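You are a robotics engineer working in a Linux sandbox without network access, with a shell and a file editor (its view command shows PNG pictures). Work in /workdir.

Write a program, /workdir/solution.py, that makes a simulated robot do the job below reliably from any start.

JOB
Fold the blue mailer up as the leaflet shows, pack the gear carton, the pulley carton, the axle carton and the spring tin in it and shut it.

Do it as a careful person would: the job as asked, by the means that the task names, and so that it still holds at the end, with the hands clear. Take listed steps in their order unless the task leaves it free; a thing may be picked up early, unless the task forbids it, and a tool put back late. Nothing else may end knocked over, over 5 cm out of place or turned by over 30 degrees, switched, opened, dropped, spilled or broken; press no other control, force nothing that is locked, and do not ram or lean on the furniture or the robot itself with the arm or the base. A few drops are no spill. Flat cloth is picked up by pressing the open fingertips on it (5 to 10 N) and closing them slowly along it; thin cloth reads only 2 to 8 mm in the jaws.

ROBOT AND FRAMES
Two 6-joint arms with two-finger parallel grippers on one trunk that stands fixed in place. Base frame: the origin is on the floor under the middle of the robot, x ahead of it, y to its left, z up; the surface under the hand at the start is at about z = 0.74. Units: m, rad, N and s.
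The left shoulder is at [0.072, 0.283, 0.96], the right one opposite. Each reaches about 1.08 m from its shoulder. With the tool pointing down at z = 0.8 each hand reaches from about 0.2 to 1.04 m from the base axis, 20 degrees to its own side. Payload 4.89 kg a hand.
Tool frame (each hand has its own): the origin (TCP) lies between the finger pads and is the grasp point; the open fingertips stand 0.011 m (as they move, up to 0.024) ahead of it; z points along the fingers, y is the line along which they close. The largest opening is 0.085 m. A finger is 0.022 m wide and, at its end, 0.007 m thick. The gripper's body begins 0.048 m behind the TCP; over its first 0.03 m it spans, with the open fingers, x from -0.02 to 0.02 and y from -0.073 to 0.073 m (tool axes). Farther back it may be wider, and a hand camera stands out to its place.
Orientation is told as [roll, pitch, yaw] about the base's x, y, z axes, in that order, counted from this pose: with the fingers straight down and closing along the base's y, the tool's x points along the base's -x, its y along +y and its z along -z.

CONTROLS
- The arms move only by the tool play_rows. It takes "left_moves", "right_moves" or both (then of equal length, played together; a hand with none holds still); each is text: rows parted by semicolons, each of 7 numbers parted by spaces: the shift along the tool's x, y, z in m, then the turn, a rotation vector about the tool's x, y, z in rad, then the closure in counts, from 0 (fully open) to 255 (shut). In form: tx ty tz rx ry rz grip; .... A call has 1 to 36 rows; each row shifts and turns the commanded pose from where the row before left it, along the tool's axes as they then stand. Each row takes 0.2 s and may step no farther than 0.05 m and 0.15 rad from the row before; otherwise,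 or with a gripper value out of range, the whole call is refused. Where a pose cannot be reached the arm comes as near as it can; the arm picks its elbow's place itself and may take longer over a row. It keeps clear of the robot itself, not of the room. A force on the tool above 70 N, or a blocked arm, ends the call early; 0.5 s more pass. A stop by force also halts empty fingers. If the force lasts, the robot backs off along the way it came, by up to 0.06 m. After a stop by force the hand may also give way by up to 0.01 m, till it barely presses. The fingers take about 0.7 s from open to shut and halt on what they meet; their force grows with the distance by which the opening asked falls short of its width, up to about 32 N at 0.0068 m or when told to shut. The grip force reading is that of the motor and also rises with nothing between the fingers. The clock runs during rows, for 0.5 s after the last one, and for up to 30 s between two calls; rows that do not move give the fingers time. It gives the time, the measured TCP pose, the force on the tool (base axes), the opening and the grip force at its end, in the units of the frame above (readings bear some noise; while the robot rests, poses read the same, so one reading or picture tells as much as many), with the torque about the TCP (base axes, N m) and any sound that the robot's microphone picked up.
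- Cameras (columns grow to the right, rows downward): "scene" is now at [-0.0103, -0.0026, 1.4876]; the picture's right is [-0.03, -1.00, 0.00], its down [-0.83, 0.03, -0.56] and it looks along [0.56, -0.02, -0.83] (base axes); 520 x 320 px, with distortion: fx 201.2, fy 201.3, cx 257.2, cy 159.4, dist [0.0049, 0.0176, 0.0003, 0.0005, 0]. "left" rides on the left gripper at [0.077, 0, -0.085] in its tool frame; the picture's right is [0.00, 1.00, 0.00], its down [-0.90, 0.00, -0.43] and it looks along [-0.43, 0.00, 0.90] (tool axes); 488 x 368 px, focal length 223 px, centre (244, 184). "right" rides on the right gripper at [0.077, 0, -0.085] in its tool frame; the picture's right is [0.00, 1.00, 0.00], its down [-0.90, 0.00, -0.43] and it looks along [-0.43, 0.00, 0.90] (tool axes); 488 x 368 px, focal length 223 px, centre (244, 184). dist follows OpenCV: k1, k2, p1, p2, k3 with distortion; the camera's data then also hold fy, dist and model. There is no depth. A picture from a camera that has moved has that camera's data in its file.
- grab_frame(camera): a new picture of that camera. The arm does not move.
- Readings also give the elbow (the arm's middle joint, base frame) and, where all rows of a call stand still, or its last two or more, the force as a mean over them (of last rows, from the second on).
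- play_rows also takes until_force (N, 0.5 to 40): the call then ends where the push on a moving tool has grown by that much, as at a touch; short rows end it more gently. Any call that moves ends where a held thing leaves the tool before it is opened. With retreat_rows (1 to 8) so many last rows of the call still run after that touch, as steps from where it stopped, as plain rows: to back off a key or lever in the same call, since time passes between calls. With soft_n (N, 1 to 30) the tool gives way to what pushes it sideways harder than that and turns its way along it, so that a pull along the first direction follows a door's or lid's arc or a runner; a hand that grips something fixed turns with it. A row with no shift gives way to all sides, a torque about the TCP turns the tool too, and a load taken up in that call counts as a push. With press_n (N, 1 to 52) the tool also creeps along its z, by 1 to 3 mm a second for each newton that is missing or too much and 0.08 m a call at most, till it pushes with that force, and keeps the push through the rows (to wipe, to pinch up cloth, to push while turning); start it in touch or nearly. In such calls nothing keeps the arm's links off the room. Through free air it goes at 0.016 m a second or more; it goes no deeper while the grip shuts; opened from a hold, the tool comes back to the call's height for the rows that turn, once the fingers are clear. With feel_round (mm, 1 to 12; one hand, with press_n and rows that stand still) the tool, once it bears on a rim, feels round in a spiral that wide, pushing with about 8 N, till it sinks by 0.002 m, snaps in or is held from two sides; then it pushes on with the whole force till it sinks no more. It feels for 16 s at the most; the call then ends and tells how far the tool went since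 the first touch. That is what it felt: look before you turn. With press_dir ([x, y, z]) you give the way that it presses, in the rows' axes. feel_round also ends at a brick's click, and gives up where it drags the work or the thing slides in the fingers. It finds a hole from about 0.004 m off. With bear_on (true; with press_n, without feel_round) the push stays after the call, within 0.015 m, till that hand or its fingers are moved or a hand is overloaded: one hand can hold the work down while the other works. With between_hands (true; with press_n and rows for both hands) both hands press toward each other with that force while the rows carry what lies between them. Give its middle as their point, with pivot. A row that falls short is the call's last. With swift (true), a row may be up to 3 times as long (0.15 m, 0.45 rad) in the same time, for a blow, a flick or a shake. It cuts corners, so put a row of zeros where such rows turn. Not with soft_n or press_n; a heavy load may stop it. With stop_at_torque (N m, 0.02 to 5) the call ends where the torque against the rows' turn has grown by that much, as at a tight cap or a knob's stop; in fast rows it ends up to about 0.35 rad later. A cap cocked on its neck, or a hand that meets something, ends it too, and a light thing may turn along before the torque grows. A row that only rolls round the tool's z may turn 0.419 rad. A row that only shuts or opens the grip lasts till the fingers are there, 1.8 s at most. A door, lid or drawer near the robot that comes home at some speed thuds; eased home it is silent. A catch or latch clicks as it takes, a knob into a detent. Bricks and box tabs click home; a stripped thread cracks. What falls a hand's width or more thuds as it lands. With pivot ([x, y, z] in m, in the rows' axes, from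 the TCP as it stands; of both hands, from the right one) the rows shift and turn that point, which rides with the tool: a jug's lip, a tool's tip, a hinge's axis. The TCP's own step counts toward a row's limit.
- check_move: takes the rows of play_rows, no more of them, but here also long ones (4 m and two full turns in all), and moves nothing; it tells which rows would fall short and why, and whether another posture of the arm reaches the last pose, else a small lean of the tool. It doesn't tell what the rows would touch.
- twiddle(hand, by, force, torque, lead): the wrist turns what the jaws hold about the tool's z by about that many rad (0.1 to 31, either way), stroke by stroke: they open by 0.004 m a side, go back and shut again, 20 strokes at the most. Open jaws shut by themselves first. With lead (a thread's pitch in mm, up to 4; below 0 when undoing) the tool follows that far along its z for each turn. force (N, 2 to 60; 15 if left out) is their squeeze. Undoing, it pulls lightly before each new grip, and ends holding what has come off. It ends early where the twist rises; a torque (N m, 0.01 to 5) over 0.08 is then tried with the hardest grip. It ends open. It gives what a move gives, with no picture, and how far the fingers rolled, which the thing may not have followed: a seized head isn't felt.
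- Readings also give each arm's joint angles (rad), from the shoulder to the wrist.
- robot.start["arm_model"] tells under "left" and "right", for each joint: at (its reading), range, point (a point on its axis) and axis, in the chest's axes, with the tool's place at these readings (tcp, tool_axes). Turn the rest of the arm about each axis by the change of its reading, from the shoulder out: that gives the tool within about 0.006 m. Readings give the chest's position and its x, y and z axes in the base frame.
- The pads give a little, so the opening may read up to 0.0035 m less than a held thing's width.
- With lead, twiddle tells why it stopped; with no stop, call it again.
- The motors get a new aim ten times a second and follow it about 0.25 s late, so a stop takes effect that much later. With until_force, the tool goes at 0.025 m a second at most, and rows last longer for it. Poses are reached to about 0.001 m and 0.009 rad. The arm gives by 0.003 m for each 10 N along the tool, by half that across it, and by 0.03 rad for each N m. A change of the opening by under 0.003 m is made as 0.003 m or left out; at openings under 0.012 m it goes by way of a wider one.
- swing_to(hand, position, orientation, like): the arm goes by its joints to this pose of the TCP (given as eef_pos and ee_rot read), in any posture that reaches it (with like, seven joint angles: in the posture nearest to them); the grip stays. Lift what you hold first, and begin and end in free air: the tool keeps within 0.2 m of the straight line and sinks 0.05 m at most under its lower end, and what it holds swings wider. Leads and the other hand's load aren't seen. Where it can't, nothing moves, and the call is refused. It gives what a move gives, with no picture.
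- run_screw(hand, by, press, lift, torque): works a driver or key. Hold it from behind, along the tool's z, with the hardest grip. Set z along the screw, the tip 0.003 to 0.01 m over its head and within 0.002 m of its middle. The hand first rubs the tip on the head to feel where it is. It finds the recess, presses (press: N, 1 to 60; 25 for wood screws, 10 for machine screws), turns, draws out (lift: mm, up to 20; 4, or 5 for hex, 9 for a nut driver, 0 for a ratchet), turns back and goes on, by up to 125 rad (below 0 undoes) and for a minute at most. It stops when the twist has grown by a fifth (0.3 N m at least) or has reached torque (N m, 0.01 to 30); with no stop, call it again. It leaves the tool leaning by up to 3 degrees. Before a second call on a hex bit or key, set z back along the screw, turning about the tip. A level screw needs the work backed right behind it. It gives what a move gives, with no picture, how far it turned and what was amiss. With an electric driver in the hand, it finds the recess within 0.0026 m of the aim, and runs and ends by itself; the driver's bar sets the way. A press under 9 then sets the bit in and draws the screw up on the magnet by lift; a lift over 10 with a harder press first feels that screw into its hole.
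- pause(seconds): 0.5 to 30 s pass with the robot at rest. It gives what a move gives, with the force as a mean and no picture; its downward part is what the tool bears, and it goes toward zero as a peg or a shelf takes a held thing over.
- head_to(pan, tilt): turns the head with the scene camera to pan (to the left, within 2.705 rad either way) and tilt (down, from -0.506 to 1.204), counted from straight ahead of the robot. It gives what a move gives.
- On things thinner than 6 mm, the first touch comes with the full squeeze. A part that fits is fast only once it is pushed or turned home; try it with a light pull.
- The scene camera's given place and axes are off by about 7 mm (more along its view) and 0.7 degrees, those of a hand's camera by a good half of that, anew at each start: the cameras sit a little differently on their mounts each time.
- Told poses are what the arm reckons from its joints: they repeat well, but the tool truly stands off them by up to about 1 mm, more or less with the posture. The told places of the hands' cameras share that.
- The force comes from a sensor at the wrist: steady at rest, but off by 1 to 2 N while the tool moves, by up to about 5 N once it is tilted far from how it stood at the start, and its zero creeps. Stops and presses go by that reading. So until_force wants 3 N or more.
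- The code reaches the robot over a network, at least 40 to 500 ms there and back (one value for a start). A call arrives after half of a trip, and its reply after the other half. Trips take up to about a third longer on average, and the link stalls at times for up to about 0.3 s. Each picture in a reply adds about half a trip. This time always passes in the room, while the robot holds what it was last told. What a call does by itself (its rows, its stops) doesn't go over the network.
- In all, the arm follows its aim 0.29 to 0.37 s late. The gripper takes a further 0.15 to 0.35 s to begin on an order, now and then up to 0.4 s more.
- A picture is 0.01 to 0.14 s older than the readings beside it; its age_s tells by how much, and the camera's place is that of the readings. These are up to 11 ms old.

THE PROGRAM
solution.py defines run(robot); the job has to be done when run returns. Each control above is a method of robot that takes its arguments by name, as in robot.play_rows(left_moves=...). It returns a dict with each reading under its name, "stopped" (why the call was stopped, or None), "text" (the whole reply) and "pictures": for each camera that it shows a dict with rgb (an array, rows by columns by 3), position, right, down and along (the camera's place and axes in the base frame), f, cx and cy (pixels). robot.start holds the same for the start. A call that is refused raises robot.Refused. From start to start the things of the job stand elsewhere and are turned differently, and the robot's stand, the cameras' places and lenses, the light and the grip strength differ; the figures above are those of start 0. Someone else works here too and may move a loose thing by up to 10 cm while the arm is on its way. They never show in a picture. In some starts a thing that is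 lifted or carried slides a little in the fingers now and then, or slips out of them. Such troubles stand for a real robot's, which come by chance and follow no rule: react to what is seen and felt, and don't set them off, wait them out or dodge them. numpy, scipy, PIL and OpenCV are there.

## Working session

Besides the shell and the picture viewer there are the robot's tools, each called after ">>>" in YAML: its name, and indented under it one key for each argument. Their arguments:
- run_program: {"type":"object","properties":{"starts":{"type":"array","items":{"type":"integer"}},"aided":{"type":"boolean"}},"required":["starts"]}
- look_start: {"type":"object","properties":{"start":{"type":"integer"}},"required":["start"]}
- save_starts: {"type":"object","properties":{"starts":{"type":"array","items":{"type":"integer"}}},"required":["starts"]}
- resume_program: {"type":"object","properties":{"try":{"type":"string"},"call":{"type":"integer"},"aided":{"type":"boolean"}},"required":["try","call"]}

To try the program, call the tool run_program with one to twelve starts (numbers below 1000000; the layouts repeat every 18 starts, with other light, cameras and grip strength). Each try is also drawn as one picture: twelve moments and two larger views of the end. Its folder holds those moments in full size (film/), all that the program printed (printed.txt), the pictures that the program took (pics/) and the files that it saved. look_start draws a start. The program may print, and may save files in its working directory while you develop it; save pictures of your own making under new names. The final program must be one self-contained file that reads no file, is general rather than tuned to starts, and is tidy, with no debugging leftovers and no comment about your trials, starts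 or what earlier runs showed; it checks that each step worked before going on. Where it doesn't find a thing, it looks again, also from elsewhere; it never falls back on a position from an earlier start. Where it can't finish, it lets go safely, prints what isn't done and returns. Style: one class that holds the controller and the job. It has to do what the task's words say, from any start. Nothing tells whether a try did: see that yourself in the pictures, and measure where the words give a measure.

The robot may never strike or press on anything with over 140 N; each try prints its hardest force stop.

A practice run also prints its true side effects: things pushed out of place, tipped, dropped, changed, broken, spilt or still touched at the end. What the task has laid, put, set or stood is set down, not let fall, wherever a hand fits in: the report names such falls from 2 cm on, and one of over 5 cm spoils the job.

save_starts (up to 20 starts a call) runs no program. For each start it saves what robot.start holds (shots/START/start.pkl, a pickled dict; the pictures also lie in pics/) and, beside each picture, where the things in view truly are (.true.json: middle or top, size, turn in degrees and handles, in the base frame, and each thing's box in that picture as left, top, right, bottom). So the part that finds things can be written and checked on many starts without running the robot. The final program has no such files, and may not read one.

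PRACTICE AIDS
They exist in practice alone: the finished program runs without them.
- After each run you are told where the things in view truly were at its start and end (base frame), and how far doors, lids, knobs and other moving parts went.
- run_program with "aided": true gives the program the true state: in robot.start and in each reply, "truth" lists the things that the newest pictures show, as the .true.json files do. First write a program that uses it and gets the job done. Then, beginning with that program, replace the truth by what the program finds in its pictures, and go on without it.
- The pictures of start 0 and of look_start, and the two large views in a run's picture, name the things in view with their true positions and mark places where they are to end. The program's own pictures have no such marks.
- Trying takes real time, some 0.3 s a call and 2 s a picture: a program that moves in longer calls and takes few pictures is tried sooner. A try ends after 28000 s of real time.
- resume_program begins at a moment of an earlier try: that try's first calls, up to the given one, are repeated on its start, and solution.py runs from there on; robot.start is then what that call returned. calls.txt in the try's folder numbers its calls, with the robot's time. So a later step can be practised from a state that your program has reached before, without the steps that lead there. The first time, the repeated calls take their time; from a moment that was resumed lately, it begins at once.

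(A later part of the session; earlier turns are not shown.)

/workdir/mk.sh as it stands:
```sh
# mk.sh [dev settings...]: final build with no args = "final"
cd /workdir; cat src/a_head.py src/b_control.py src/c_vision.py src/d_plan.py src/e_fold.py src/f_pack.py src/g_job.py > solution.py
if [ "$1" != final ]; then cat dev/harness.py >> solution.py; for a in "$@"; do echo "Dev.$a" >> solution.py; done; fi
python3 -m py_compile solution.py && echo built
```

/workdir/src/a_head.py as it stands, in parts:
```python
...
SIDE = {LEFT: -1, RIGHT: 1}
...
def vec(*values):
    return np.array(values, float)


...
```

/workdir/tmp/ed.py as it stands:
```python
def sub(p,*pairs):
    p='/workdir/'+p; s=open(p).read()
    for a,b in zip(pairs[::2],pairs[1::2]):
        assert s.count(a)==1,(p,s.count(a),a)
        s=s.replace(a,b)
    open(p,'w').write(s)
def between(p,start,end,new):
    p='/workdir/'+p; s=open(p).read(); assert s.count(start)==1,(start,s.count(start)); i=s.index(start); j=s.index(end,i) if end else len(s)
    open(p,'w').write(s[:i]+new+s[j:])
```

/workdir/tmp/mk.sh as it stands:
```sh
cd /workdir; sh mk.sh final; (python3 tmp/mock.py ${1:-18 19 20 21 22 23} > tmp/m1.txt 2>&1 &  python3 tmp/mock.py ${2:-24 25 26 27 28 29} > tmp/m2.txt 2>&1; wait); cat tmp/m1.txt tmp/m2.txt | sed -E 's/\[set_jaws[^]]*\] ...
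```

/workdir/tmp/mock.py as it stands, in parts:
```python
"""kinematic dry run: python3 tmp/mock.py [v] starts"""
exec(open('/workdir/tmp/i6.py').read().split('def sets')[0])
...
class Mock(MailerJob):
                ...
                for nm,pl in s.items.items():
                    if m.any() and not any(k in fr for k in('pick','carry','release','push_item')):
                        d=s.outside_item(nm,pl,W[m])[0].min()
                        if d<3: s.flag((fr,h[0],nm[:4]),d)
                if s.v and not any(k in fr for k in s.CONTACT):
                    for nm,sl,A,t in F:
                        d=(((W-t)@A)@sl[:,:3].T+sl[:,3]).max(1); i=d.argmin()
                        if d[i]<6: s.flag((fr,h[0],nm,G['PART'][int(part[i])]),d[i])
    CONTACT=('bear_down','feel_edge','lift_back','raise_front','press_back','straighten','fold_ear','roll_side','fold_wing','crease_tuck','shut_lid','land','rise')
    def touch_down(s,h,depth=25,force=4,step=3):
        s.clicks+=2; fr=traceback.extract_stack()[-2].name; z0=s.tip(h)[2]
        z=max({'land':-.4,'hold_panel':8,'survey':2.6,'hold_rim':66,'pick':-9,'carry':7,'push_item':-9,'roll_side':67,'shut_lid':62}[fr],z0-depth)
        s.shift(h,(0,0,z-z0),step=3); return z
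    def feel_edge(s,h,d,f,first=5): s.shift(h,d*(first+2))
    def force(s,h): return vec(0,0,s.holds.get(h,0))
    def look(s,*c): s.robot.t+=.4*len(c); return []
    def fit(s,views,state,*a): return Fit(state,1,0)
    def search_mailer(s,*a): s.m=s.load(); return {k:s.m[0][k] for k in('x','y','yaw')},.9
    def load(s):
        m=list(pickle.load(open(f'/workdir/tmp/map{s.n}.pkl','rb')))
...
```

```bash
cd /workdir; cat src/e_fold.py
```

```text
    # ---------------------------------------------------------------- holding

    def hold_panel(self):
        """The left hand presses the flat left side on the table."""
        axes = pointing(180, -30)
        self.move(LEFT, self.pose((-178, 0, 120), axes, 70), self.pose((-178, 0, 25), axes, 70))
        if self.touch_down(LEFT, 30) > 14:
            raise RuntimeError("the fingertips came down on something")
        self.bear_down(LEFT, 45)

    def wall_grip(self, side, x=45, lean=20):
        """Where and how the hand of this side pinches the front wall."""
        return self.card_point("front", x * side, -98), pointing(90 - 90 * side, lean * side)

    def pinch_wall(self, side, *where):
        hand, (grip, axes) = HAND[side], self.wall_grip(side, *where)
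        self.move(hand, self.pose(grip + (30 * side, 0, 92), axes, 35))
        self.move(hand, self.pose(grip, axes, 35), step=25)
        self.move(hand, self.pose(grip, axes), rows=6)
        if self.opening(hand) > 6:
            raise RuntimeError("the jaws did not close on the front wall")

    def hold_wall(self, side, force, *where):
        """The hand of this side pinches the front wall and presses it down."""
        self.pinch_wall(side, *where)
        self.bear_down(HAND[side], force)
        if self.tip(HAND[side])[2] < 22:
            raise RuntimeError("the front wall is not in the jaws")

    def hold_rim(self):
        """The right hand presses on the rim of the right wall, clear of the lid."""
        axes, offset = pointing(0, 17), (-3, 0, 0)
        self.move(RIGHT, self.pose((135, -5, 125), axes, 50, offset), self.pose((109.5, -5, 78), axes, 50, offset))
        if self.touch_down(RIGHT, 20) < 62:
            raise RuntimeError("the fingertips missed the rim")
        self.bear_down(RIGHT, 25)

    def let_go(self):
        self.stage = None
        while self.holds:
            hand, _ = self.holds.popitem()
            self.settle(hand)
            if self.goal[hand].width < 30:
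                self.set_jaws(hand, 30)
            self.rise(hand, 150)
            self.perch(hand)

    # ---------------------------------------------------------------- front and back walls

    def lift_back(self):
        """Lifts the lid by the edge of its left wing, and so bends the back wall up."""
        x, offset, inward = -119, (0, 5.5, 0), vec(sin(20), -cos(20), 0)

        def arc(angle, radius):
            return vec(x, 61.5 + radius * cos(angle), 1.5 + radius * sin(angle))

        def on_edge(angle, radius, depth, lean=0.0):
            axes = pointing(np.interp(angle, [10, 60], [20, 0]), -np.interp(angle, [0, 30], [0, 10]), lean)
            return self.pose(arc(angle, radius) - depth * vec(0, sin(lean), cos(lean)), axes, 0, offset)

        def on_face(angle, radius):
            axes = pointing(0, -10, np.interp(angle, [90, 120], [15, 0]))
            return self.pose(arc(angle, radius) + 1.5 * vec(0, sin(angle), -cos(angle)), axes, 0, offset)

        edge = self.card_point("left wing", x, 229.5)
        self.expected = {"back": 67, "lid": 16}
        self.move(RIGHT, self.in_reach(RIGHT, self.pose((x + 40, 120, max(150, edge[2] + 130)), pointing(0))))
        if edge[2] < 18:
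            ground = self.land(RIGHT, vec(x, 229, 0) - 6 * inward, pointing(20), offset)
            self.feel_edge(RIGHT, inward, 7)
            radius = self.tip(RIGHT, offset)[1] - 61.5
            self.move(RIGHT, *[on_edge(angle, radius - 3 - max(angle - 10, 0) / 10, 2 + angle / 10)
                               for angle in (1, 2, 4, 6, 8, 10, 13, 16, 20, 24, 28, *[31] * 16)])
            self.move(RIGHT, *[on_edge(angle, radius + out, depth)
                               for angle, out, depth in ((24, 2, 4), (18, 8, 5), (10, 6, 8), (7, 3, 8), (0, 2, 1 - ground))], step=10)
            self.feel_edge(RIGHT, inward, 4.5, first=2.5)
            start, radius = 2.4, self.tip(RIGHT, offset)[1] - 63.5
        else:
            start, radius = heading(edge[1:] - (61.5, 1.5)), min(np.hypot(edge[1] - 61.5, edge[2] - 1.5) - 1, 166)
            self.move(RIGHT, on_edge(start, radius + 12, -50), on_edge(start, radius + 12, 8), on_edge(start, radius, 8), step=20)
        self.move(RIGHT, *[on_edge(angle, radius, 8, np.interp(angle, [15, 55], [0, 15]))
                           for angle in (3.4, 5.4, 7.4, 10.4, 14.4, 19.4, 25.4, 31.4, 37.4, 46, 52, 58, 66) if angle > start])
        self.move(RIGHT, *[on_face(angle, radius - 7 - (angle - 66) / 20) for angle in (72, 80, 90, 100, 110, 120, 130, 140)], step=15)
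        self.pause(5)
        self.move(RIGHT, *[on_face(angle, radius - 10) for angle in (125, 110, 95, 80, 68)])
        self.move(RIGHT, *[self.in_reach(RIGHT, self.pose(point, pointing(0))) for point in ((x - 30, 125, 270), (-60, 60, 290))])

    def raise_front(self):
        """Lifts the front wall by its edge, then bends it far over so that it springs back upright."""
        x, offset, axes = -85, (0, -5.5, 0), pointing(0)

        def arc(angle, radius):
            return vec(x, -61.5 - radius * cos(angle), 1.5 + radius * sin(angle))

        def on_edge(angle, radius, depth):
            return self.pose(arc(angle, radius) - (0, 0, depth), axes, 0, offset)

        def on_face(angle, inward=0.0):
            point = arc(angle, 52) + vec(inward, -1.5 * sin(angle), -1.5 * cos(angle))
            return self.pose(point, pointing(0, 0, -np.interp(angle, [70, 110], [0, 15])), 0, offset)

        start = self.state["front"]
        self.expected = {"front": 90, "left front ear": -23, "right front ear": -23}
        self.move(RIGHT, self.pose((x, -135, 120), axes, 0, offset))
        if start < 8:
            ground = self.land(RIGHT, (x, -130), axes, offset)
            self.feel_edge(RIGHT, vec(0, 1, 0), 14)
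            radius = -66 - self.tip(RIGHT, offset)[1]
            self.move(RIGHT, *[on_edge(angle, radius, 2 + angle / 20) for angle in range(3, 40, 3)], *[on_edge(39, radius, 4)] * 12)
            self.move(RIGHT, on_edge(30, 66, 4), on_edge(15, 70, 4), self.pose((x, -130, ground + 1.5), axes, 0, offset))
            start = 0
        else:
            self.move(RIGHT, on_edge(max(min(start, 70), 12), 78, 13), step=20)
        self.move(RIGHT, *[on_edge(angle, np.interp(angle, [12, 50], [62, 61]), np.interp(angle, [12, 50], [13, 9]))
                           for angle in (12, 16, 20, 25, 30, 35, 40, 45, 50) if angle > start])
        self.move(RIGHT, on_edge(np.clip(start, 60, 69), 62, 9), on_edge(70, 63, 10), on_face(80), on_face(90),
                  *[on_face(angle, np.interp(angle, [100, 140], [0, 15])) for angle in (100, 110, 120, 130, 140, 150, 162)], rows=2)
        self.pause(7)
        self.move(RIGHT, *[on_face(angle) for angle in (140, 120, 100, 80)],
                  self.pose((x, -100, 60), axes, 0, offset), self.pose((x, -100, 130), axes, 0, offset))

    def press_back(self):
        """Reaches behind the lid and bends the back wall far over, so that it springs back upright."""
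        x, offset = -70, (0, 5.5, 0)

        def on_face(angle, lean):
            point = (x, 61.5 + 52 * cos(angle) + 1.5 * sin(angle), 1.5 + 52 * sin(angle) - 1.5 * cos(angle))
            return self.pose(point, pointing(0, 0, lean), 0, offset)

        def above(y, z, lean):
            return self.in_reach(RIGHT, self.pose((x, y, z), pointing(0, 0, lean)))

        behind = max(self.card_point("tuck", 0, 300.5)[1] + 35, 150)
        self.expected = {"back": 91, "lid": 13, "front": 88, "left back ear": -17, "right back ear": -17}
        self.move(RIGHT, self.in_reach(RIGHT, self.pose((100, -60, 290), pointing(0))), above(20, 285, 0), above(behind, 270, 0))
        self.move(RIGHT, above(behind, 190, 17), step=5, until_force=12)
        self.move(RIGHT, above(behind, 150, 25), self.pose((x, 115, 50), pointing(0, 0, 38), 0, offset), on_face(60, 40))
        self.move(RIGHT, *[on_face(angle, np.interp(angle, [75, 90, 110, 125], [40, 32, 18, 5]))
                           for angle in (70, 80, 90, 100, 115, 125, 135, 145, 153, 162)], rows=2)
        self.pause(7)
        self.move(RIGHT, on_face(140, 5), on_face(120, 15), on_face(100, 30), on_face(80, 40),
                  self.pose((x, 130, 60), pointing(0, 0, 35)), above(150, 150, 20), above(130, 280, 0),
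                  self.in_reach(RIGHT, self.pose((120, 0, 290), pointing(0))))

    def straighten_lid(self):
        """Pinches the right wing and bends the lid back, so that it stands upright and leaves room for the hands."""
        def at(back, lid, width=0.0, twist=0.0, up=70.0):
            tilt = back + lid - 90
            point = (125 + 0.18 * (up - 70), 61.5 + 63 * cos(back) - up * sin(tilt), 1.5 + 63 * sin(back) + up * cos(tilt))
            return self.pose(point, pointing(0, 10, twist - tilt), width)

        back, lid = self.state["back"], self.state["lid"]
        self.expected = {"back": 87, "lid": 0}
        self.move(RIGHT, self.in_reach(RIGHT, self.pose((160, -30, 280), pointing(0), 70)), at(back, lid, 70, up=190), at(back, lid, 70, up=71))
        self.move(RIGHT, at(back, lid, up=71), rows=6)
        self.move(RIGHT, at(85, lid - 8, twist=8, up=67), at(85, -5, twist=9, up=66), *[at(85, -13, twist=10, up=66)] * 12, step=10)
        self.move(RIGHT, at(90, -3, up=67), *[at(99, 2, twist=3, up=68)] * 5, at(90, 0, up=69), step=10)
        self.move(RIGHT, at(90, 0, 50), rows=5)
        self.move(RIGHT, at(90, 0, 50, up=150))

    # ---------------------------------------------------------------- ears and side walls

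    @staticmethod
    def ear_contact(side, end, fold, back_off=0.0):
        """Where the shut fingertips are, and the tool's axes, when they have pushed an ear to an angle."""
        along, normal = vec(side * cos(fold), -end * sin(fold), 0), vec(side * sin(fold), end * cos(fold), 0)
        if end < 0:
            azimuth, lean_x, lean_y = -90, np.interp(fold, [0, 90, 150], [10, 14, 5]), np.interp(fold, [100, 145], [0, 9])
        else:
            azimuth, lean_x, lean_y = (np.interp(fold, [0, 30, 60, 90], values)
                                       for values in ([0, -30, -60, -90], [38, 33, 16, 6], [0, -14, -22, -16]))
        axes = pointing(azimuth if side > 0 else 180 - azimuth, side * lean_x, lean_y)
        corners = np.array([(a * x, b * y, -z) for x, y, z in ((11, 5.5, 0), (7.5, 12, 9.5), (11, 5.5, 30), (7.5, 12, 30))
                            for a in (1, -1) for b in (1, -1)])
        hinge = vec(105 * side, 61.5 * end, np.interp(fold, [0, 100], [34, 16]))
        stand_off = CARD / 2 - (corners @ axes.T @ normal).min()
        return hinge + np.interp(fold, [30, 90], [41, 45]) * along + stand_off * normal - back_off * axes[:, 2], axes

    def fold_ear(self, side, end):
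        """Sweeps an ear far into the box, so that it springs back square to its wall."""
        hand, wall = HAND[side], "back" if end > 0 else "front"

        def at(fold, back_off=0.0):
            return self.pose(*self.ear_contact(side, end, fold, back_off))

        self.expected = {f"{hand} {wall} ear": 89}
        start = min(self.state[f"{hand} {wall} ear"] - 19, 55)
        start = -36 if start < 0 else start
        if end > 0:
            self.move(hand, self.in_reach(hand, self.pose((235 * side, 105 if start < 0 else 0, 200), pointing(90 - 90 * side, 20 * side))))
        self.move(hand, at(start, 100), at(start))
        self.move(hand, *[at(fold) for fold in np.linspace(-20, 152, 16) if fold > start], step=10)
        self.pause(6)
        self.move(hand, at(130), at(110), at(90), at(72), at(72, 90))

    @staticmethod
    def side_point(outer, rolled, along=61.5):
        """The point (|x|, z) on the inner wall's outside, for the outer wall's angle and the sum of the next two."""
        angles = vec(outer, outer + min(0.7 * rolled, 97), outer + rolled, outer + rolled - 90)
        return vec(108, 1.5) + vec(cos(angles), sin(angles)) @ (63.3, 6.9, along, 1.5)

    def side_pose(self, side, point, face=5.5, depth=0.0, width=0.0):
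        """Puts a spot of the inner finger, `face` off its pad and `depth` above its tip, at a point (|x|, z)."""
        return self.pose((side * (point[0] + face + width / 2), 0, point[1] - depth), pointing(-90), width)

    def crease_side(self, side, start):
        """Lifts the side's edge by friction and creases it, so that it stays high enough for a finger to get under it."""
        hand, inward, at = HAND[side], vec(-side, 0, 0), partial(self.side_pose, side)
        self.expected = {f"{hand} rim": 13, f"{hand} inner wall": 4}
        ground = self.land(hand, ((256.5 if start else 250.5) * side, 0), pointing(-90), (0, 0, 0))
        self.feel_edge(hand, inward, 6)
        error = side * self.tip(hand)[0] - 244.5
        if abs(error) < 3.5:
            self.state["x"], self.state["y"], _ = self.to_base(-error * inward)
        grip = vec(side * self.tip(hand)[0] - 5.5, ground) - self.side_point(0, start)
        self.move(hand, *[at(self.side_point(outer, rolled) + grip + (-2.5, 1)) for outer, rolled in (
            (1, 2), (2, 5), (3, 9), (3, 14), (3, 20), (3, 27), (3, 34), (3, 42), (3, 50)) if rolled > start])
        self.pause(5)
        self.pause(1)
        bearing = self.force(hand)
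        self.move(hand, *[at(self.side_point(3, rolled) + grip + (0, 1.5)) for rolled in (40, 30, 20)], at((247, 22)), step=10)
        self.pause(1)
        if (self.force(hand) - bearing) @ inward < 1:
            raise RuntimeError(f"the edge of the {hand} side slipped off the fingertip")

    def stand_side(self, side, start, depth):
        """The back of the shut finger, `depth` below the side's edge, rolls along the inner wall and stands the outer wall up."""
        def at(outer, rolled):
            along, *spot = ((61.5, 11.5, depth), (71 - depth, 11.5, 9.5), (60 - depth, 5.5, 0))[np.searchsorted((90, 122), outer + rolled)]
            return self.side_pose(side, self.side_point(outer, rolled, along), *spot)

        hand, height = HAND[side], self.to_mailer(at(*start).tcp)[2] - self.tip_length(0)
        path = ((3, 27), (6, 35), (10, 43), (14, 51), (18, 59), (22, 68), (30, 70), (40, 70), (50, 70),
                (60, 72), (70, 72), (80, 72), (86, 72), (91, 72))
        self.move(hand, self.side_pose(side, (250, height)))
        self.move(hand, at(*start), *[at(*angles) for angles in path if sum(angles) > sum(start) + 4], step=10)

    def roll_side(self, side):
        """Stands the outer wall up, then closes the jaws over it to roll the inner wall in, and presses its tabs home."""
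        hand, axes, clicks, at = HAND[side], pointing(-90), self.clicks, partial(self.side_pose, side)
        outer, rolled = self.state[f"{hand} outer wall"], self.state[f"{hand} rim"] + self.state[f"{hand} inner wall"]
        height = self.side_point(outer, rolled)[1]
        self.move(hand, at((255, 130)))
        if height < 20:
            self.crease_side(side, height / 1.15 if height > 5 else 0)
        if height < 24:
            outer, rolled = 0, 21
        depth = np.clip(height - 4, 20, 30)
        self.expected = {f"{hand} outer wall": 89.6, f"{hand} rim": 92, f"{hand} inner wall": 87}
        if outer + rolled < 125:
            self.stand_side(side, (outer, rolled), depth)
            self.move(hand, at(self.side_point(89, 75, 60 - depth), width=10),
                      *[at(self.side_point(89, 76, 60 - depth + 0.17 * width), 0, 0, width) for width in (20, 30, 40, 50, 60, 70)], rows=4)
            rolled = 76
        else:
            point = self.side_point(outer, rolled, 25)
            self.move(hand, at((point[0], 130), 0, 0, 85), at(point, 0, 0, 85), rows=4)
        for angle in (90, 105, 120, 132, 144, 152, 159):
            point = self.side_point(90, angle, np.interp(angle, [105, 132, 159], [72 - depth, 52, 61]))
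            if angle > min(rolled + 10, 140):
                self.move(hand, at(point, 0, 0, min(np.interp(angle, [105, 144], [128, 110]) - point[0], 85)), rows=6)
            if self.force(hand)[2] > 20:
                raise RuntimeError(f"the {hand} inner wall jams")
        for _ in range(4):
            for width in (22, 17, 12):
                self.move(hand, at((109.8 - width, 7), 0, 0, width), rows=6)
            self.move(hand, at((104.5, 7), 0), rows=8)
            if self.opening(hand) < 12:
                break
        self.move(hand, self.pose((104.5 * side, 0, 7), axes, 30), rows=5)
        self.move(hand, self.pose((104.5 * side, 0, 110), axes, 30))
        for press in (10.5, 15):
            self.move(hand, self.pose((101 * side, 0, 100), axes), self.pose((101 * side, 0, 76), axes), rows=4)
            self.touch_down(hand)
            self.shift(hand, (0, 0, -press), step=1)
            self.rise(hand, 120)
            if self.clicks >= clicks + 2:
                return
        raise RuntimeError(f"the tabs of the {hand} wall did not click home")

    # ---------------------------------------------------------------- the lid

    def on_lid(self, lid, x, up, forward=0.0):
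        """A point given from the lid's crease, along the lid and out of its inner face, for its lean from upright."""
        crease = self.card_point("back", 0, 124.5)
        return vec(x, crease[1] - up * sin(lid) - forward * cos(lid), crease[2] + up * cos(lid) - forward * sin(lid))

    def lid_lean(self):
        return self.state["back"] + self.state["lid"] - 90

    def fold_wing(self, side):
        """One finger pushes the wing round; then the jaws squeeze wing and lid together."""
        hand, lid = HAND[side], max(self.lid_lean(), 1)
        axes, front = turn(x=lid) @ pointing(90 + 90 * side, 62 * side), turn(x=lid) @ (0, -1, 0)
        facing = np.sign(axes[:, 1] @ front)
        corners = np.array([(a * x, facing * y, -z) for x, y, z in ((11, 0, 0), (11, 5.5, 0), (7.5, 12, 9.5)) for a in (1, -1)])

        def at(x, forward, width, back_off=0.0):
            return self.pose(self.on_lid(lid, side * x, 50, forward) - back_off * axes[:, 2], axes, width, (0, facing * width / 2, 0))

        def on_wing(fold, radius, width, give=0.0):
            stand_off = CARD / 2 - (corners @ axes.T @ (vec(side * sin(fold), 0, 0) - cos(fold) * front)).min()
            return at(97 + radius * cos(fold) + stand_off * sin(fold), give + radius * sin(fold) - stand_off * cos(fold), width)

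        start = self.state[f"{hand} wing"]
        self.expected = {f"{hand} wing": 92.5}
        self.move(hand, self.in_reach(hand, self.pose((225 * side, 50, 220), pointing(-90 - 45 * side, 20 * side), 60)))
        if start < 20:
            behind = 50 * sin(lid - self.lid_lean()) + 20
            self.move(hand, at(135, -behind - 2, 60, 60), at(132, -behind, 60))
        else:
            pose = on_wing(min(start, 90) - 15, 42, 62)
            self.move(hand, pose._replace(tcp=pose.tcp - 80 * pose.axes[:, 2]), pose)
        self.move(hand, *[on_wing(fold, np.interp(fold, [0, 45, 100], [35, 38, 42]), 60, np.interp(fold, [0, 8, 45, 100], [0, 6, 7, 5]))
                          for fold in (0, 8, 16, 25, 35, 45, 55, 70, 85, 100) if start < 20 or fold > min(start, 90)], step=6)
        for fold in (112, 124, 134, 143, 151, 158):
            width = 42 * sin(fold) + 4.5 + np.interp(fold, [112, 135], [6, 1])
            self.move(hand, on_wing(fold, 42, width, np.interp(fold, [100, 134], [5, 0])), rows=6)
        self.pause(6)
        self.move(hand, on_wing(140, 42, 38), on_wing(120, 42, 50), on_wing(95, 42, 62), rows=5)
        pose = on_wing(80, 42, 62)
        self.move(hand, pose, pose._replace(tcp=pose.tcp - 80 * pose.axes[:, 2]),
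                  self.in_reach(hand, self.pose((225 * side, 20, 220), pointing(-90 - 45 * side, 20 * side), 62)))

    def crease_tuck(self):
        """Pinches the tuck flap and creases it while taking the lid back, which also opens the box for packing."""
        def at(lid, tuck, twist=0.0, width=0.0, along=38.0):
            point = self.on_lid(lid, 0, 119.7) + along * vec(0, -sin(lid + tuck), cos(lid + tuck))
            return self.pose(point, pointing(180, 0, -(lid + tuck + twist)), width)

        lid, tuck = self.lid_lean(), self.state["tuck"]
        self.expected = {"lid": 58.6 - self.state["back"], "tuck": 50.6}
        self.move(LEFT, self.in_reach(LEFT, self.pose((-170, -40, 300), pointing(200), 70)), at(lid, tuck, 0, 70, 110), at(lid, tuck, 0, 70, 40))
        self.move(LEFT, at(lid, tuck, along=40), rows=6)
        path = [at(*angles) for angles in ((-3, 12, 14), (-12, 28, 10), (-30, 50, 6), (-48, 72, 4), (-62, 88, 3)) if angles[1] > tuck + 5]
        self.move(LEFT, at(lid, tuck, 8, along=37), *path, step=8)
        self.pause(6)
        self.move(LEFT, at(-48, 70), at(-34, 52), step=10)
        self.move(LEFT, at(-34, 52, 0, 50), rows=5)
        self.move(LEFT, at(-34, 52, 0, 50, 110), self.in_reach(LEFT, self.pose((-120, 0, 290), pointing(200), 50)))

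    def shut_lid(self):
        """A finger on the tuck flap brings the lid down and steers the flap behind the front wall; then it presses the lid home."""
        def at(lid, tuck, stand_off):
            angle = lid + tuck
            lean = np.interp(angle, [20, 90, 170], [18, 0, -25])
            along, face = (35, 5.5) if angle + lean < 90 else (24, -5.5)
            point = (self.on_lid(lid, 0, 119.7) + along * vec(0, -sin(angle), cos(angle))
                     + (CARD / 2 + stand_off) * vec(0, cos(angle), sin(angle)) + face * vec(0, cos(lean), -sin(lean)))
            return self.pose(point, pointing(180, 0, lean))

        lid, tuck, axes = self.lid_lean(), self.state["tuck"], pointing(180)
        self.expected = {"lid": 181 - self.state["back"], "tuck": 88}
        if lid < 70:
            behind = at(lid, tuck, 14)
            self.move(LEFT, self.in_reach(LEFT, self.pose((-110, -20, 290), axes)),
                      self.in_reach(LEFT, behind._replace(tcp=behind.tcp + (0, 0, 55))), behind)
            path = ((lid + 5, tuck, 0), (-10, 53, -1), (5, 55, -1), (18, 68, -1.5), (30, 80, -2), (38, 90, -3), (45, 100, -4),
                    (50, 108, -5), (55, 114, -5), (62, 115, -5), (69, 112, -4), (76, 106, -3))
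            self.move(LEFT, *[at(angle, max(fold, tuck), press) for angle, fold, press in path if angle > lid], step=6)
            self.move(LEFT, at(76, 104, 0), at(76, 104, 12), step=4)
        self.move(LEFT, self.pose((0, -75, 125), axes), self.pose((0, -45, 125), axes), self.pose((0, -45, 105), axes))
        height = self.touch_down(LEFT, 45, 15)
        self.pause(4)
        self.rise(LEFT, 150)
        self.let_go()
        if height > 66:
            raise RuntimeError("the lid did not go home")
```

```bash
cd /workdir; python3 - <<'E'
exec(open('/workdir/tmp/ed.py').read())
sub('tmp/mock.py',"def force(s,h): return vec(0,0,s.holds.get(h,0))","def force(s,h):\n        if traceback.extract_stack()[-2].name=='crease_side':\n            s.nf=getattr(s,'nf',0)+1\n            return vec(0 if s.nf%2 else -2.5*SIDE[h],0,0)\n        return vec(0,0,s.holds.get(h,0))","'roll_side','fold_wing'","'roll_side','crease_side','stand_side','fold_wing'")
E
time sh tmp/mk.sh "18 19 20 21" "27 28 29 30" | sed -E 's/at\([^ ]*//g'; grep -c time tmp/m1.txt tmp/m2.txt
```

```text
built
start 18
   lifting the back wall aside-a57 slide3(571,-103,-65)   
   squaring the back wall slide5(571,-153,-55)
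   folding the right back ear [fold_ear:1146 r taken 0]
start 19
   lifting the back wall aside-s46  
   raising the front wall slide8(439,-452,-117) 
   folding the right back ear slide3(439,-452,-102)
   folding the left wing aside-s80 slide8(439,-372,-102) slide8(429,-292,-97) slide2(429,-272,-87) 
   packing the gear carton slide6(409,-332,-102) 
   packing the pulley carton [pick:1406 r leeway 2]  
   shutting the lid slide8(409,-252,-102) slide8(439,-172,-92)    
start 20
   raising the front wall aside-g30 aside-g192 slide8(463,-89,-107)  
start 21
   lifting the back wall aside-g39 slide8(609,-158,-17)  slide8(569,-158,-57)    
start 27
   raising the front wall slide2(590,-115,-59) 
   squaring the back wall slide3(560,-135,-54)
start 28
   squaring the back wall slide2(566,-147,-57)
start 29
   raising the front wall slide5(601,-52,-64) 
   squaring the back wall slide7(571,-112,-44)
   folding the left back ear aside-g56 
   rolling the right wall slide3(591,-83,-59)
start 30
   raising the front wall slide4(574,-178,-65) 
   shutting the lid slide2(564,-178,-55)    
tmp/m1.txt:4
tmp/m2.txt:4
real	2m3.562s
user	3m0.995s
sys	0m0.962s
```

```bash
cd /workdir; cat src/g_job.py; cat dev/harness.py
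```

```text
    # ---------------------------------------------------------------- the job

    def retreat(self):
        """Frees each hand that is not holding the mailer, and takes it up."""
        for hand in SIDE:
            if hand not in self.holds:
                self.settle(hand)
                self.set_jaws(hand, min(self.opening(hand) + 12, 85))
                if self.tip(hand)[2] < 150:
                    self.shift(hand, self.frame[0].T @ self.goal[hand].axes[:, 2] * -70, slack=80)
                above = self.goal[hand]._replace(tcp=self.goal[hand].tcp + (0, 0, max(200 - self.tip(hand)[2], 0)))
                self.move(hand, self.in_reach(hand, above), slack=60)

    def recover(self):
        """After a mishap: lets go, and looks at the mailer and the items anew."""
        self.retreat()
        if not self.table:
            return
        self.let_go()
        for hand in SIDE:
            self.perch(hand)
        self.locate()
        self.park_both()
        views = self.look(SCENE, LEFT, RIGHT)
        for name in ITEMS:
            if not self.in_mailer(name):
                self.see_item(name, views, 160)

    def attempt(self, what, step, *arguments):
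        for count in range(TRIES):
            try:
                if count:
                    self.recover()
                return step(*arguments)
            except (RuntimeError, ValueError, self.robot.Refused) as mishap:
                print(f"Mishap in {what}: {mishap}.")
        raise RuntimeError(f"{what} did not work")

    def take_hold(self, stage):
        """Lets go, makes room for a stage, and takes hold of the mailer as the stage needs it."""
        self.let_go()
        self.locate()
        if stage != "shutting" or self.lid_lean() < 15:
            self.make_room(stage)
        for hand in SIDE:
            self.perch(hand)
        self.locate()
        before = self.frame[1]
        {"back wall": self.hold_panel, "front wall": self.hold_panel, "lid": self.hold_panel,
         "right ears": partial(self.hold_wall, -1, 18), "left side": partial(self.hold_wall, 1, 18),
         "right side": partial(self.hold_wall, -1, 30), "lid flaps": partial(self.hold_wall, 1, 30, 32, 15),
         "packing": lambda: None, "shutting": self.hold_rim}[stage]()
        self.locate()
        if np.linalg.norm(self.frame[1] - before) > 8:
            raise RuntimeError("the mailer has moved")
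        self.stage = stage

    def fold(self, stage, hand, action, limits):
        """Makes a fold unless the cameras show its creases within their limits, and checks it."""
        def done():
            return all(low <= self.state[name] <= high for name, (low, high) in limits.items())

        if self.stage != stage and not done():
            self.take_hold(stage)
        if done():
            return
        self.keep_hold()
        action()
        self.perch(hand)
        expected = self.expected
        self.locate()
        if not done():
            self.expected = expected
            raise RuntimeError("the fold did not stay")

    def wing(self, side):
        self.fold("right side" if side > 0 else "lid flaps", HAND[side], partial(self.fold_wing, side), {f"{HAND[side]} wing": (83, 110)})

    def close(self):
        """Shuts the lid. One that stands upright has been tried and has caught on a wing, so the wings are folded anew."""
        if -12 < self.lid_lean() < 15:
            for side in (1, -1):
                self.state[f"{HAND[side]} wing"] = 62.0
                self.wing(side)
        self.take_hold("shutting")
        self.shut_lid()
        self.perch(LEFT)
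        self.locate()
        if self.state["lid"] < 70:
            raise RuntimeError("the lid did not stay down")

    def steps(self):
        """The job, as (what, method, its arguments)."""
        def ears(side, stage):
            return [(f"folding the {HAND[side]} {wall} ear", self.fold, stage, HAND[side], partial(self.fold_ear, side, end),
                     {f"{HAND[side]} {wall} ear": (75, 115)}) for end, wall in ((1, "back"), (-1, "front"))]

        def wall(side, stage):
            return (f"rolling the {HAND[side]} wall", self.fold, stage, HAND[side], partial(self.roll_side, side),
                    {f"{HAND[side]} outer wall": (84, 96)})

        return [
            ("finding the blank", self.survey),
            ("lifting the back wall", self.fold, "back wall", RIGHT, self.lift_back, {"back": (50, 110)}),
            ("raising the front wall", self.fold, "front wall", RIGHT, self.raise_front, {"front": (80, 105)}),
            ("squaring the back wall", self.fold, "lid", RIGHT, self.press_back, {"back": (82, 105)}),
            ("straightening the lid", self.fold, "lid", RIGHT, self.straighten_lid, {"lid": (-15, 6)}),
            *ears(1, "right ears"), *ears(-1, "left side"), wall(-1, "left side"), wall(1, "right side"),
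            ("folding the right wing", self.wing, 1),
            ("folding the left wing", self.wing, -1),
            ("creasing the tuck flap", self.fold, "lid flaps", LEFT, self.crease_tuck, {"tuck": (35, 90)}),
            *[(f"packing the {name}", self.pack, name) for name in ITEMS],
            ("checking the contents", self.check_contents),
            ("shutting the lid", self.close),
        ]

    def run(self):
        left = self.steps()
        try:
            while left:
                self.attempt(*left[0])
                left.pop(0)
        except RuntimeError as mishap:
            print(f"Giving up: {mishap}")
        try:
            self.holds.clear()
            self.retreat()
        except RuntimeError as mishap:
            print(f"Backing off: {mishap}")
        print("Not done: " + ", ".join(step[0] for step in left) if left else "The mailer is folded, packed and shut.")


def run(robot):
    MailerJob(robot).run()


# ======================================================================== dev harness
import pickle, time, os, sys, glob, traceback, builtins, resource
cv2.setNumThreads(1)
TRUE={'front':'front wall','back':'back wall','lid':'lid','tuck':'tuck flap'}
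for h_ in SIDE: TRUE.update({f'{h_} front ear':f'{h_} front ear',f'{h_} back ear':f'{h_} back ear',f'{h_} outer wall':f'{h_} outer wall',f'{h_} rim':f'{h_} wall top',f'{h_} inner wall':f'{h_} inner wall',f'{h_} wing':f'{h_} lid wing'})
SHORT={k:(''.join(w[0] for w in k.split()) if ' ' in k else k) for k in TRUE}
LOG=open('log.txt','w')
def log(*a): builtins.print(*a,file=LOG,flush=True)
def print(*a): log('PRINT',*a)
def fm(v,k=0): return ' '.join('%.*f'%(k,x) for x in v)
class Dev(MailerJob):
    OVERRIDE=False; RESUME=None; STOP=None; WATCH=()
    def __init__(s,robot):
        s.n=0; s.fits=[]; s.truth={}; s.fresh={}; s.pics=0; s.recs=[]; s.what=''; s.t0=time.time()
        super().__init__(robot); s.take(robot.start); s.first=robot.start
    def take(s,r):
        for x in r.get('truth') or []: s.truth[x['name']]=x; s.fresh[x['name']]=s.n
    def note(s,r):
        s.n+=1; s.take(r)
        for l in r['text'].split('\n'):
            if l.startswith('heard') or 'reach' in l or 'would' in l: log('   !',l[:170])
        return super().note(r)
    def play(s,paths,**o):
        st=super().play(paths,**o); hand=list(paths)[0]; p,_=s.measured(hand); ot=HAND[-SIDE[hand]]
        fr=[f.name for f in traceback.extract_stack()[:-1] if f.name not in('move','play','shift','<lambda>','once')][-1]
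        log('#%d'%s.n,fr,hand[0].upper(),fm(s.tip(hand),1),'e',fm((p-s.goal[hand].tcp)@s.frame[0],1),'F',fm(s.force(hand)),'w%.0f'%s.opening(hand),'o',fm(s.force(ot)),'' if 'as much as was asked' in st else st[:110])
        if fr in s.WATCH and s.truth and abs(s.tip(hand)[0])<140:
            s.look(SCENE,LEFT,RIGHT); t=s.true_state(); m=s.truth['blue mailer']
            log('  T',' '.join('%s=%.0f'%(SHORT.get(k,k),v) for k,v in t.items() if not k.startswith(ot)),'z%.0f'%(1000*m['centre'][2]),'tilt',m.get('tilt'),
                'iw',fm(s.to_mailer(1000*vec(*s.truth.get(f'blue mailer {hand} inner wall',m)['centre']))),'ow',fm(s.to_mailer(1000*vec(*s.truth.get(f'blue mailer {hand} outer wall',m)['centre']))))
        return st
    def pause(s,seconds):
        super().pause(seconds)
        if seconds==1: log('PAUSE',fm(s.force(LEFT),2),'|',fm(s.force(RIGHT),2))
    def true_state(s,age=3):
        t={}
        for k,v in TRUE.items():
            x=s.truth.get('blue mailer '+v)
            if x and s.n-s.fresh['blue mailer '+v]<=age: t[k]=x['now']
        m=s.truth.get('blue mailer')
        if m and s.n-s.fresh['blue mailer']<=age: t.update(x=1000*m['centre'][0],y=1000*m['centre'][1],yaw=s.state['yaw']+wrap(m['yaw']-s.state['yaw']))
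        return t
    def look(s,*cams):
        out=[]
        for c in cams:
            v=super().look(c)[0]; v['n']=s.n; v['reply']={k:x for k,x in s.reply.items() if k not in('pictures','truth','text')}; out.append(v)
        return out
    def slim(s,v): return {**{k:x for k,x in v.items() if k not in('rgb','warmth','clear','blue')},'png':cv2.imencode('.png',np.uint8(v['rgb']))[1],'clear':cv2.imencode('.png',np.uint8(v['clear']*255))[1]}
    def fit(s,*a):
        f=super().fit(*a); s.fits.append(f); return f
    def track(s,views):
        before=dict(s.state); a=(dict(s.expected),); s.fits=[]; t0=time.process_time(); ok=super().track(views); t=s.true_state(); s.share=max(f.share for f in s.fits)
        pickle.dump({'views':[s.slim(v) for v in views],'before':before,'args':a,'after':dict(s.state),'true':t,'what':s.what},open('trk%04d.pkl'%s.n,'wb'))
        err={k:s.state[k]-t[k] for k in t}
        bad={k:e for k,e in err.items() if abs(e)>(3 if k in('x','y') else 2 if k=='yaw' else 12 if 'rim' in k or 'inner' in k else 5)}
        log('TRK #%d'%s.n,'%.1fs'%(time.process_time()-t0),'sh%.2f'%getattr(s,'share',0),'@',fm([s.state[k] for k in('x','y','yaw')]),'err',fm([err.get(k,99) for k in('x','y','yaw')],1),
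            ' '.join('%s=%.0f'%(SHORT[k],t.get(k,s.state[k]))+('(%+.0f)'%err[k] if abs(err.get(k,0))>1.5 else '' if k in t else '?') for k in CREASES if abs(t.get(k,0))>2.5 or abs(s.state[k])>2.5),'BAD '+','.join(SHORT.get(k,k) for k in bad) if bad else '','' if ok else 'LOST')
        if s.OVERRIDE: s.state.update({k:t[k] for k in bad})
        return ok
    def item_err(s,name,place):
        x=s.truth.get(name)
        if not x or s.n-s.fresh[name]>3: return None
        return vec(place[0]-1000*x['centre'][0],place[1]-1000*x['centre'][1],0 if 'tin' in name else wrap(2*(place[2]-x['yaw']))/2)
    def spot_item(s,name,views,centre,half,height=ITEM_HEIGHT):
        p=super().spot_item(name,views,centre,half,height); e=None if p is None else s.item_err(name,p); x=s.truth.get(name)
        if half<500: pickle.dump({'views':[s.slim(v) for v in views],'state':dict(s.state),'args':(name,centre,half,height),'true':x,'items':dict(s.items)},open('itm%04d_%s.pkl'%(s.n,name[0]),'wb'))
        log('ITEM #%d'%s.n,name,'NONE' if p is None else fm(s.to_mailer(vec(*p[:2],0))[:2])+' %.0f'%(p[2]-s.state['yaw']),'' if e is None else 'err '+fm(e,1)+(' BAD' if abs(e).max()>5 else ''),'' if not x else 'tilt%d z%.0f'%(x['tilt'],1000*x['centre'][2]))
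        return p
    def release(s,hand,name,width):
        if s.truth:
            s.look(hand); x=s.truth.get(name)
            if x: log('HELD',name,fm((1000*vec(*x['centre'])-s.measured(hand)[0])@s.frame[0],1),'tilt',x['tilt'])
        super().release(hand,name,width)
    def calibrate(s,views,h):
        super().calibrate(views,h); t=s.true_state(99); m=s.truth.get('blue mailer')
        log('CAL',fm([s.state[k] for k in('x','y','yaw','z')],1),'true',fm([t.get(k,0) for k in('x','y','yaw')]),m and m['foot_top_z'])
        if h<1: pickle.dump([s.slim(v) for v in views],open('survey.pkl','wb'))
    def plan_slide(s,stage,r):
        t0=time.process_time(); w=super().plan_slide(stage,r); log('PLAN',list(s.stages())[-len(stage)],len(w)-1,fm(w[0]),'->',fm(w[-1]),'%.1fs'%(time.process_time()-t0)); return w
    def steps(s):
        def wrapd(i,what,m):
            def f(*a):
                if s.what==what: log('=== again'); return m(*a)
                s.what=what; log('=== %d %s  call %d sim %.0f real %.0f cpu %.0f mem %d'%(i,what,s.n,s.reply['time'],time.time()-s.t0,time.process_time(),resource.getrusage(0).ru_maxrss//1024))
                pickle.dump({k:getattr(s,k) for k in('state','table','items','table_colour','holds','n','stage','expected')}|{'goal':{h:tuple(g) for h,g in s.goal.items()},'i':i,'time':s.reply['time'],'start':{k:s.robot.start[k] for k in('chest position','arm_model')} if not s.RESUME else s.old},open('ck%02d.pkl'%i,'wb'))
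                if s.STOP is not None and i>=s.STOP: raise KeyboardInterrupt
                return m(*a)
            return f
        L=[(w,wrapd(i,w,m),*a) for i,(w,m,*a) in enumerate(super().steps())]
        if s.RESUME:
            c=pickle.load(open(s.RESUME,'rb')); s.old=c['start']; s.robot.start.update(c['start'])
            for k in('state','table','items','table_colour','holds','n','stage','expected'): setattr(s,k,c[k])
            s.goal={h:Pose(*g) for h,g in c['goal'].items()}; L=L[c['i']:]
        return L
def run(robot):
    J=Dev(robot)
    try: J.run()
    except KeyboardInterrupt: pass
    except Exception: log('CRASH',traceback.format_exc()); return
    J.look(SCENE,LEFT,RIGHT); log('END sim %.0f'%J.reply['time'],{SHORT.get(k,k):round(v) for k,v in J.true_state().items()},{k[0]:fm(J.to_mailer(1000*vec(*J.truth[k]['centre']))) for k in ITEMS if k in J.truth})
```

```bash
cd /workdir; cp -r src tmp/src_059; sh mk.sh; tail -5 solution.py | cut -c1-150
```

```text
built
    J=Dev(robot)
    try: J.run()
    except KeyboardInterrupt: pass
    except Exception: log('CRASH',traceback.format_exc()); return
    J.look(SCENE,LEFT,RIGHT); log('END sim %.0f'%J.reply['time'],{SHORT.get(k,k):round(v) for k,v in J.true_state().items()},{k[0]:fm(J.to_mailer(1000
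```

>>> run_program:
  starts: [156,157,158,159,160,161,162,163,164,165,166,167]
  aided: true

```text
start 156: the program ran to its end; ended at 1260 s after 641 calls; force stops 0; side effects: none; picture: runs/059_start156/film.png
truly, at the start (base frame, m): blue mailer middle [0.594, -0.22, 0.741], turned -50.0 degrees; gear carton middle [0.317, -0.022, 0.749], turned 157.0 degrees; blue mailer inside top [0.597, -0.217, 0.743], turned -50.0 degrees; pulley carton middle [0.395, 0.058, 0.749], turned 95.0 degrees; axle carton middle [0.591, 0.035, 0.748], turned 36.0 degrees; spring tin middle [0.627, 0.149, 0.749], turned 159.0 degrees; blue mailer front wall middle [0.522, -0.279, 0.741], turned to 0.0 degrees (shut 90.0, open 0.0); blue mailer right front ear middle [0.608, -0.38, 0.741], turned to -0.0 degrees (shut 90.0, open 0.0); blue mailer right outer wall middle [0.683, -0.327, 0.741], turned to 0.0 degrees (shut 90.0, open 0.0); blue mailer back wall middle [0.665, -0.16, 0.741], turned to -0.0 degrees (shut 90.0, open 0.0); blue mailer left front ear middle [0.439, -0.176, 0.741], turned to -0.0 degrees (shut 90.0, open 0.0); blue mailer right wall top middle [0.705, -0.354, 0.741], turned to 0.0 degrees (shut 90.0, open 0.0); blue mailer left outer wall middle [0.504, -0.112, 0.741], turned to 0.0 degrees (shut 90.0, open 0.0); blue mailer right back ear middle [0.749, -0.263, 0.741], turned to 0.0 degrees (shut 90.0, open 0.0); blue mailer right inner wall middle [0.727, -0.381, 0.741], turned to 0.0 degrees (shut 90.0, open 0.0); blue mailer left lid wing middle [0.659, -0.008, 0.741], turned to 0.0 degrees (shut 90.0, open 0.0)
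truly, at the end (base frame, m): blue mailer right wall top middle [0.616, -0.259, 0.804], turned to 93.2 degrees (shut 90.0, open 0.0); blue mailer left wall top middle [0.502, -0.082, 0.804], turned to 92.2 degrees (shut 90.0, open 0.0); blue mailer right lid wing middle [0.612, -0.251, 0.779], turned to 92.8 degrees (shut 90.0, open 0.0); blue mailer right outer wall middle [0.618, -0.262, 0.773], turned to 89.6 degrees (shut 90.0, open 0.0); blue mailer left lid wing middle [0.508, -0.089, 0.779], turned to 92.1 degrees (shut 90.0, open 0.0); blue mailer left outer wall middle [0.501, -0.079, 0.773], turned to 89.6 degrees (shut 90.0, open 0.0); blue mailer right inner wall middle [0.614, -0.256, 0.773], turned to 86.2 degrees (shut 90.0, open 0.0); blue mailer left inner wall middle [0.505, -0.085, 0.773], turned to 87.1 degrees (shut 90.0, open 0.0); blue mailer lid middle [0.56, -0.17, 0.802], turned to 91.5 degrees (shut 90.0, open 0.0); blue mailer front wall middle [0.507, -0.204, 0.773], turned to 89.4 degrees (shut 90.0, open 0.0); blue mailer back wall middle [0.611, -0.138, 0.773], turned to 90.7 degrees (shut 90.0, open 0.0); red magnet middle [0.82, -0.473, 0.759], turned -45.0 degrees; steel yoke ring middle [0.902, -0.407, 0.756], turned 135.0 degrees; blue magnet middle [0.873, -0.526, 0.759], turned -45.0 degrees
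truly, parts that move: blue mailer front wall turns from 90 (shut) to 0 (open) degrees: 0 at the start, 0 to 155.3 on the way, 89.4 at the end; blue mailer right front ear turns from 90 (shut) to 0 (open) degrees: -0 at the start, -54.2 to 151.8 on the way, 89.5 at the end; blue mailer right outer wall turns from 90 (shut) to 0 (open) degrees: 0 at the start, 0 to 90.4 on the way, 89.6 at the end; blue mailer back wall turns from 90 (shut) to 0 (open) degrees: -0 at the start, -1.5 to 150.2 on the way, 90.7 at the end; blue mailer left front ear turns from 90 (shut) to 0 (open) degrees: -0 at the start, -54.2 to 149.8 on the way, 89.5 at the end; blue mailer right wall top turns from 90 (shut) to 0 (open) degrees: 0 at the start, 0 to 99.5 on the way, 93.2 at the end; blue mailer left outer wall turns from 90 (shut) to 0 (open) degrees: 0 at the start, -3.5 to 90.4 on the way, 89.6 at the end; blue mailer right back ear turns from 90 (shut) to 0 (open) degrees: 0 at the start, -15.7 to 151.4 on the way, 89.5 at the end

start 157: the program ran to its end; ended at 1270 s after 684 calls; force stops 0; side effects: none; picture: runs/059_start157/film.png
truly, at the start (base frame, m): blue mailer middle [0.518, -0.184, 0.741], turned 56.0 degrees; gear carton middle [0.389, 0.186, 0.749], turned -100.0 degrees; blue mailer inside top [0.514, -0.182, 0.743], turned 56.0 degrees; pulley carton middle [0.469, 0.108, 0.749], turned 94.0 degrees; axle carton middle [0.716, 0.067, 0.748], turned -11.0 degrees; spring tin middle [0.579, 0.166, 0.749], turned 99.0 degrees; blue mailer front wall middle [0.595, -0.236, 0.741], turned to 0.0 degrees (shut 90.0, open 0.0); blue mailer back wall middle [0.44, -0.132, 0.741], turned to -0.0 degrees (shut 90.0, open 0.0);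 blue mailer left outer wall middle [0.439, -0.3, 0.741], turned to 0.0 degrees (shut 90.0, open 0.0); blue mailer left front ear middle [0.52, -0.345, 0.741], turned to -0.0 degrees (shut 90.0, open 0.0); blue mailer left wall top middle [0.42, -0.329, 0.741], turned to 0.0 degrees (shut 90.0, open 0.0); blue mailer left back ear middle [0.368, -0.243, 0.741], turned to 0.0 degrees (shut 90.0, open 0.0); blue mailer right outer wall middle [0.596, -0.068, 0.741], turned to 0.0 degrees (shut 90.0, open 0.0); blue mailer right inner wall middle [0.634, -0.011, 0.741], turned to 0.0 degrees (shut 90.0, open 0.0); blue mailer right front ear middle [0.668, -0.126, 0.741], turned to -0.0 degrees (shut 90.0, open 0.0); blue mailer left inner wall middle [0.401, -0.358, 0.741], turned to 0.0 degrees (shut 90.0, open 0.0)
truly, at the end (base frame, m): blue mailer right wall top middle [0.523, -0.269, 0.804], turned to 93.4 degrees (shut 90.0, open 0.0); blue mailer left wall top middle [0.465, -0.067, 0.804], turned to 92.7 degrees (shut 90.0, open 0.0); blue mailer right lid wing middle [0.521, -0.26, 0.779], turned to 92.9 degrees (shut 90.0, open 0.0); blue mailer right outer wall middle [0.524, -0.273, 0.773], turned to 89.6 degrees (shut 90.0, open 0.0); blue mailer left lid wing middle [0.469, -0.076, 0.779], turned to 93.3 degrees (shut 90.0, open 0.0); blue mailer left outer wall middle [0.464, -0.064, 0.773], turned to 89.6 degrees (shut 90.0, open 0.0); blue mailer right inner wall middle [0.522, -0.266, 0.773], turned to 86.0 degrees (shut 90.0, open 0.0); blue mailer left inner wall middle [0.466, -0.071, 0.773], turned to 86.7 degrees (shut 90.0, open 0.0); blue mailer lid middle [0.495, -0.168, 0.802], turned to 91.5 degrees (shut 90.0, open 0.0); blue mailer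 front wall middle [0.435, -0.185, 0.773], turned to 89.4 degrees (shut 90.0, open 0.0); steel yoke ring middle [0.5, -0.525, 0.756], turned 90.0 degrees; red magnet middle [0.395, -0.514, 0.759], turned -90.0 degrees; blue mailer back wall middle [0.553, -0.151, 0.773], turned to 90.7 degrees (shut 90.0, open 0.0); blue magnet middle [0.395, -0.589, 0.759], turned -90.0 degrees; brown bearing bridge middle [0.62, -0.565, 0.744], turned -90.0 degrees; motor foot middle [0.5, -0.69, 0.786], turned -90.0 degrees
truly, parts that move: blue mailer front wall turns from 90 (shut) to 0 (open) degrees: 0 at the start, 0 to 154.7 on the way, 89.4 at the end; blue mailer back wall turns from 90 (shut) to 0 (open) degrees: -0 at the start, -1.6 to 149.5 on the way, 90.7 at the end; blue mailer left outer wall turns from 90 (shut) to 0 (open) degrees: 0 at the start, -4 to 90.4 on the way, 89.6 at the end; blue mailer left front ear turns from 90 (shut) to 0 (open) degrees: -0 at the start, -52.3 to 151 on the way, 89.5 at the end; blue mailer left wall top turns from 90 (shut) to 0 (open) degrees: 0 at the start, -1.6 to 99.1 on the way, 92.7 at the end; blue mailer left back ear turns from 90 (shut) to 0 (open) degrees: 0 at the start, -33.5 to 150.6 on the way, 89.6 at the end; blue mailer right outer wall turns from 90 (shut) to 0 (open) degrees: 0 at the start, 0 to 90.4 on the way, 89.6 at the end; blue mailer right inner wall turns from 90 (shut) to 0 (open) degrees: 0 at the start, -0.1 to 109.9 on the way, 86 at the end

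start 158: the program ran to its end; ended at 1124 s after 651 calls; force stops 0; side effects: none; picture: runs/059_start158/film.png
truly, at the start (base frame, m): blue mailer middle [0.349, -0.142, 0.741], turned -81.0 degrees; gear carton middle [0.299, 0.157, 0.749], turned 118.0 degrees; blue mailer inside top [0.353, -0.141, 0.743], turned -81.0 degrees; pulley carton middle [0.57, 0.079, 0.749], turned -95.0 degrees; axle carton middle [0.424, 0.188, 0.748], turned -32.0 degrees; spring tin middle [0.443, 0.083, 0.749], turned 1.0 degrees; blue mailer right lid wing middle [0.551, -0.233, 0.741], turned to 0.0 degrees (shut 90.0, open 0.0); blue mailer right back ear middle [0.46, -0.259, 0.741], turned to 0.0 degrees (shut 90.0, open 0.0); blue mailer lid middle [0.532, -0.114, 0.741], turned to -0.0 degrees (shut 90.0, open 0.0); door lever middle [0.922, 0.411, 1.021], turned to -0.0 degrees (shut 0.0, open 40.0); blue mailer right outer wall middle [0.37, -0.28, 0.741], turned to 0.0 degrees (shut 90.0, open 0.0); blue mailer back wall middle [0.441, -0.128, 0.741], turned to -0.0 degrees (shut 90.0, open 0.0); blue mailer right wall top middle [0.376, -0.315, 0.741], turned to 0.0 degrees (shut 90.0, open 0.0); blue mailer right inner wall middle [0.381, -0.349, 0.741], turned to 0.0 degrees (shut 90.0, open 0.0); blue mailer tuck flap middle [0.618, -0.101, 0.741], turned to -0.0 degrees (shut 90.0, open 0.0); leaflet middle [0.774, -0.093, 0.873], turned -87.0 degrees
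truly, at the end (base frame, m): blue mailer left wall top middle [0.422, -0.043, 0.804], turned to 92.1 degrees (shut 90.0, open 0.0); blue mailer right wall top middle [0.46, -0.25, 0.804], turned to 93.3 degrees (shut 90.0, open 0.0); blue mailer left lid wing middle [0.424, -0.052, 0.779], turned to 92.2 degrees (shut 90.0, open 0.0); blue mailer left outer wall middle [0.421, -0.04, 0.773], turned to 89.6 degrees (shut 90.0, open 0.0); blue mailer right lid wing middle [0.459, -0.241, 0.779], turned to 92.5 degrees (shut 90.0, open 0.0); blue mailer right outer wall middle [0.461, -0.254, 0.773], turned to 89.6 degrees (shut 90.0, open 0.0); blue mailer left inner wall middle [0.422, -0.047, 0.773], turned to 87.2 degrees (shut 90.0, open 0.0); blue mailer right inner wall middle [0.459, -0.247, 0.773], turned to 86.0 degrees (shut 90.0, open 0.0); blue mailer lid middle [0.442, -0.147, 0.802], turned to 91.5 degrees (shut 90.0, open 0.0); blue mailer front wall middle [0.38, -0.158, 0.773], turned to 89.3 degrees (shut 90.0, open 0.0); steel yoke ring middle [0.4, -0.525, 0.756], turned 90.0 degrees; blue mailer back wall middle [0.501, -0.136, 0.773], turned to 90.7 degrees (shut 90.0, open 0.0); red magnet middle [0.295, -0.514, 0.759], turned -90.0 degrees; brown bearing bridge middle [0.52, -0.565, 0.744], turned -90.0 degrees; blue magnet middle [0.295, -0.589, 0.759], turned -90.0 degrees; motor foot middle [0.4, -0.69, 0.786], turned -90.0 degrees
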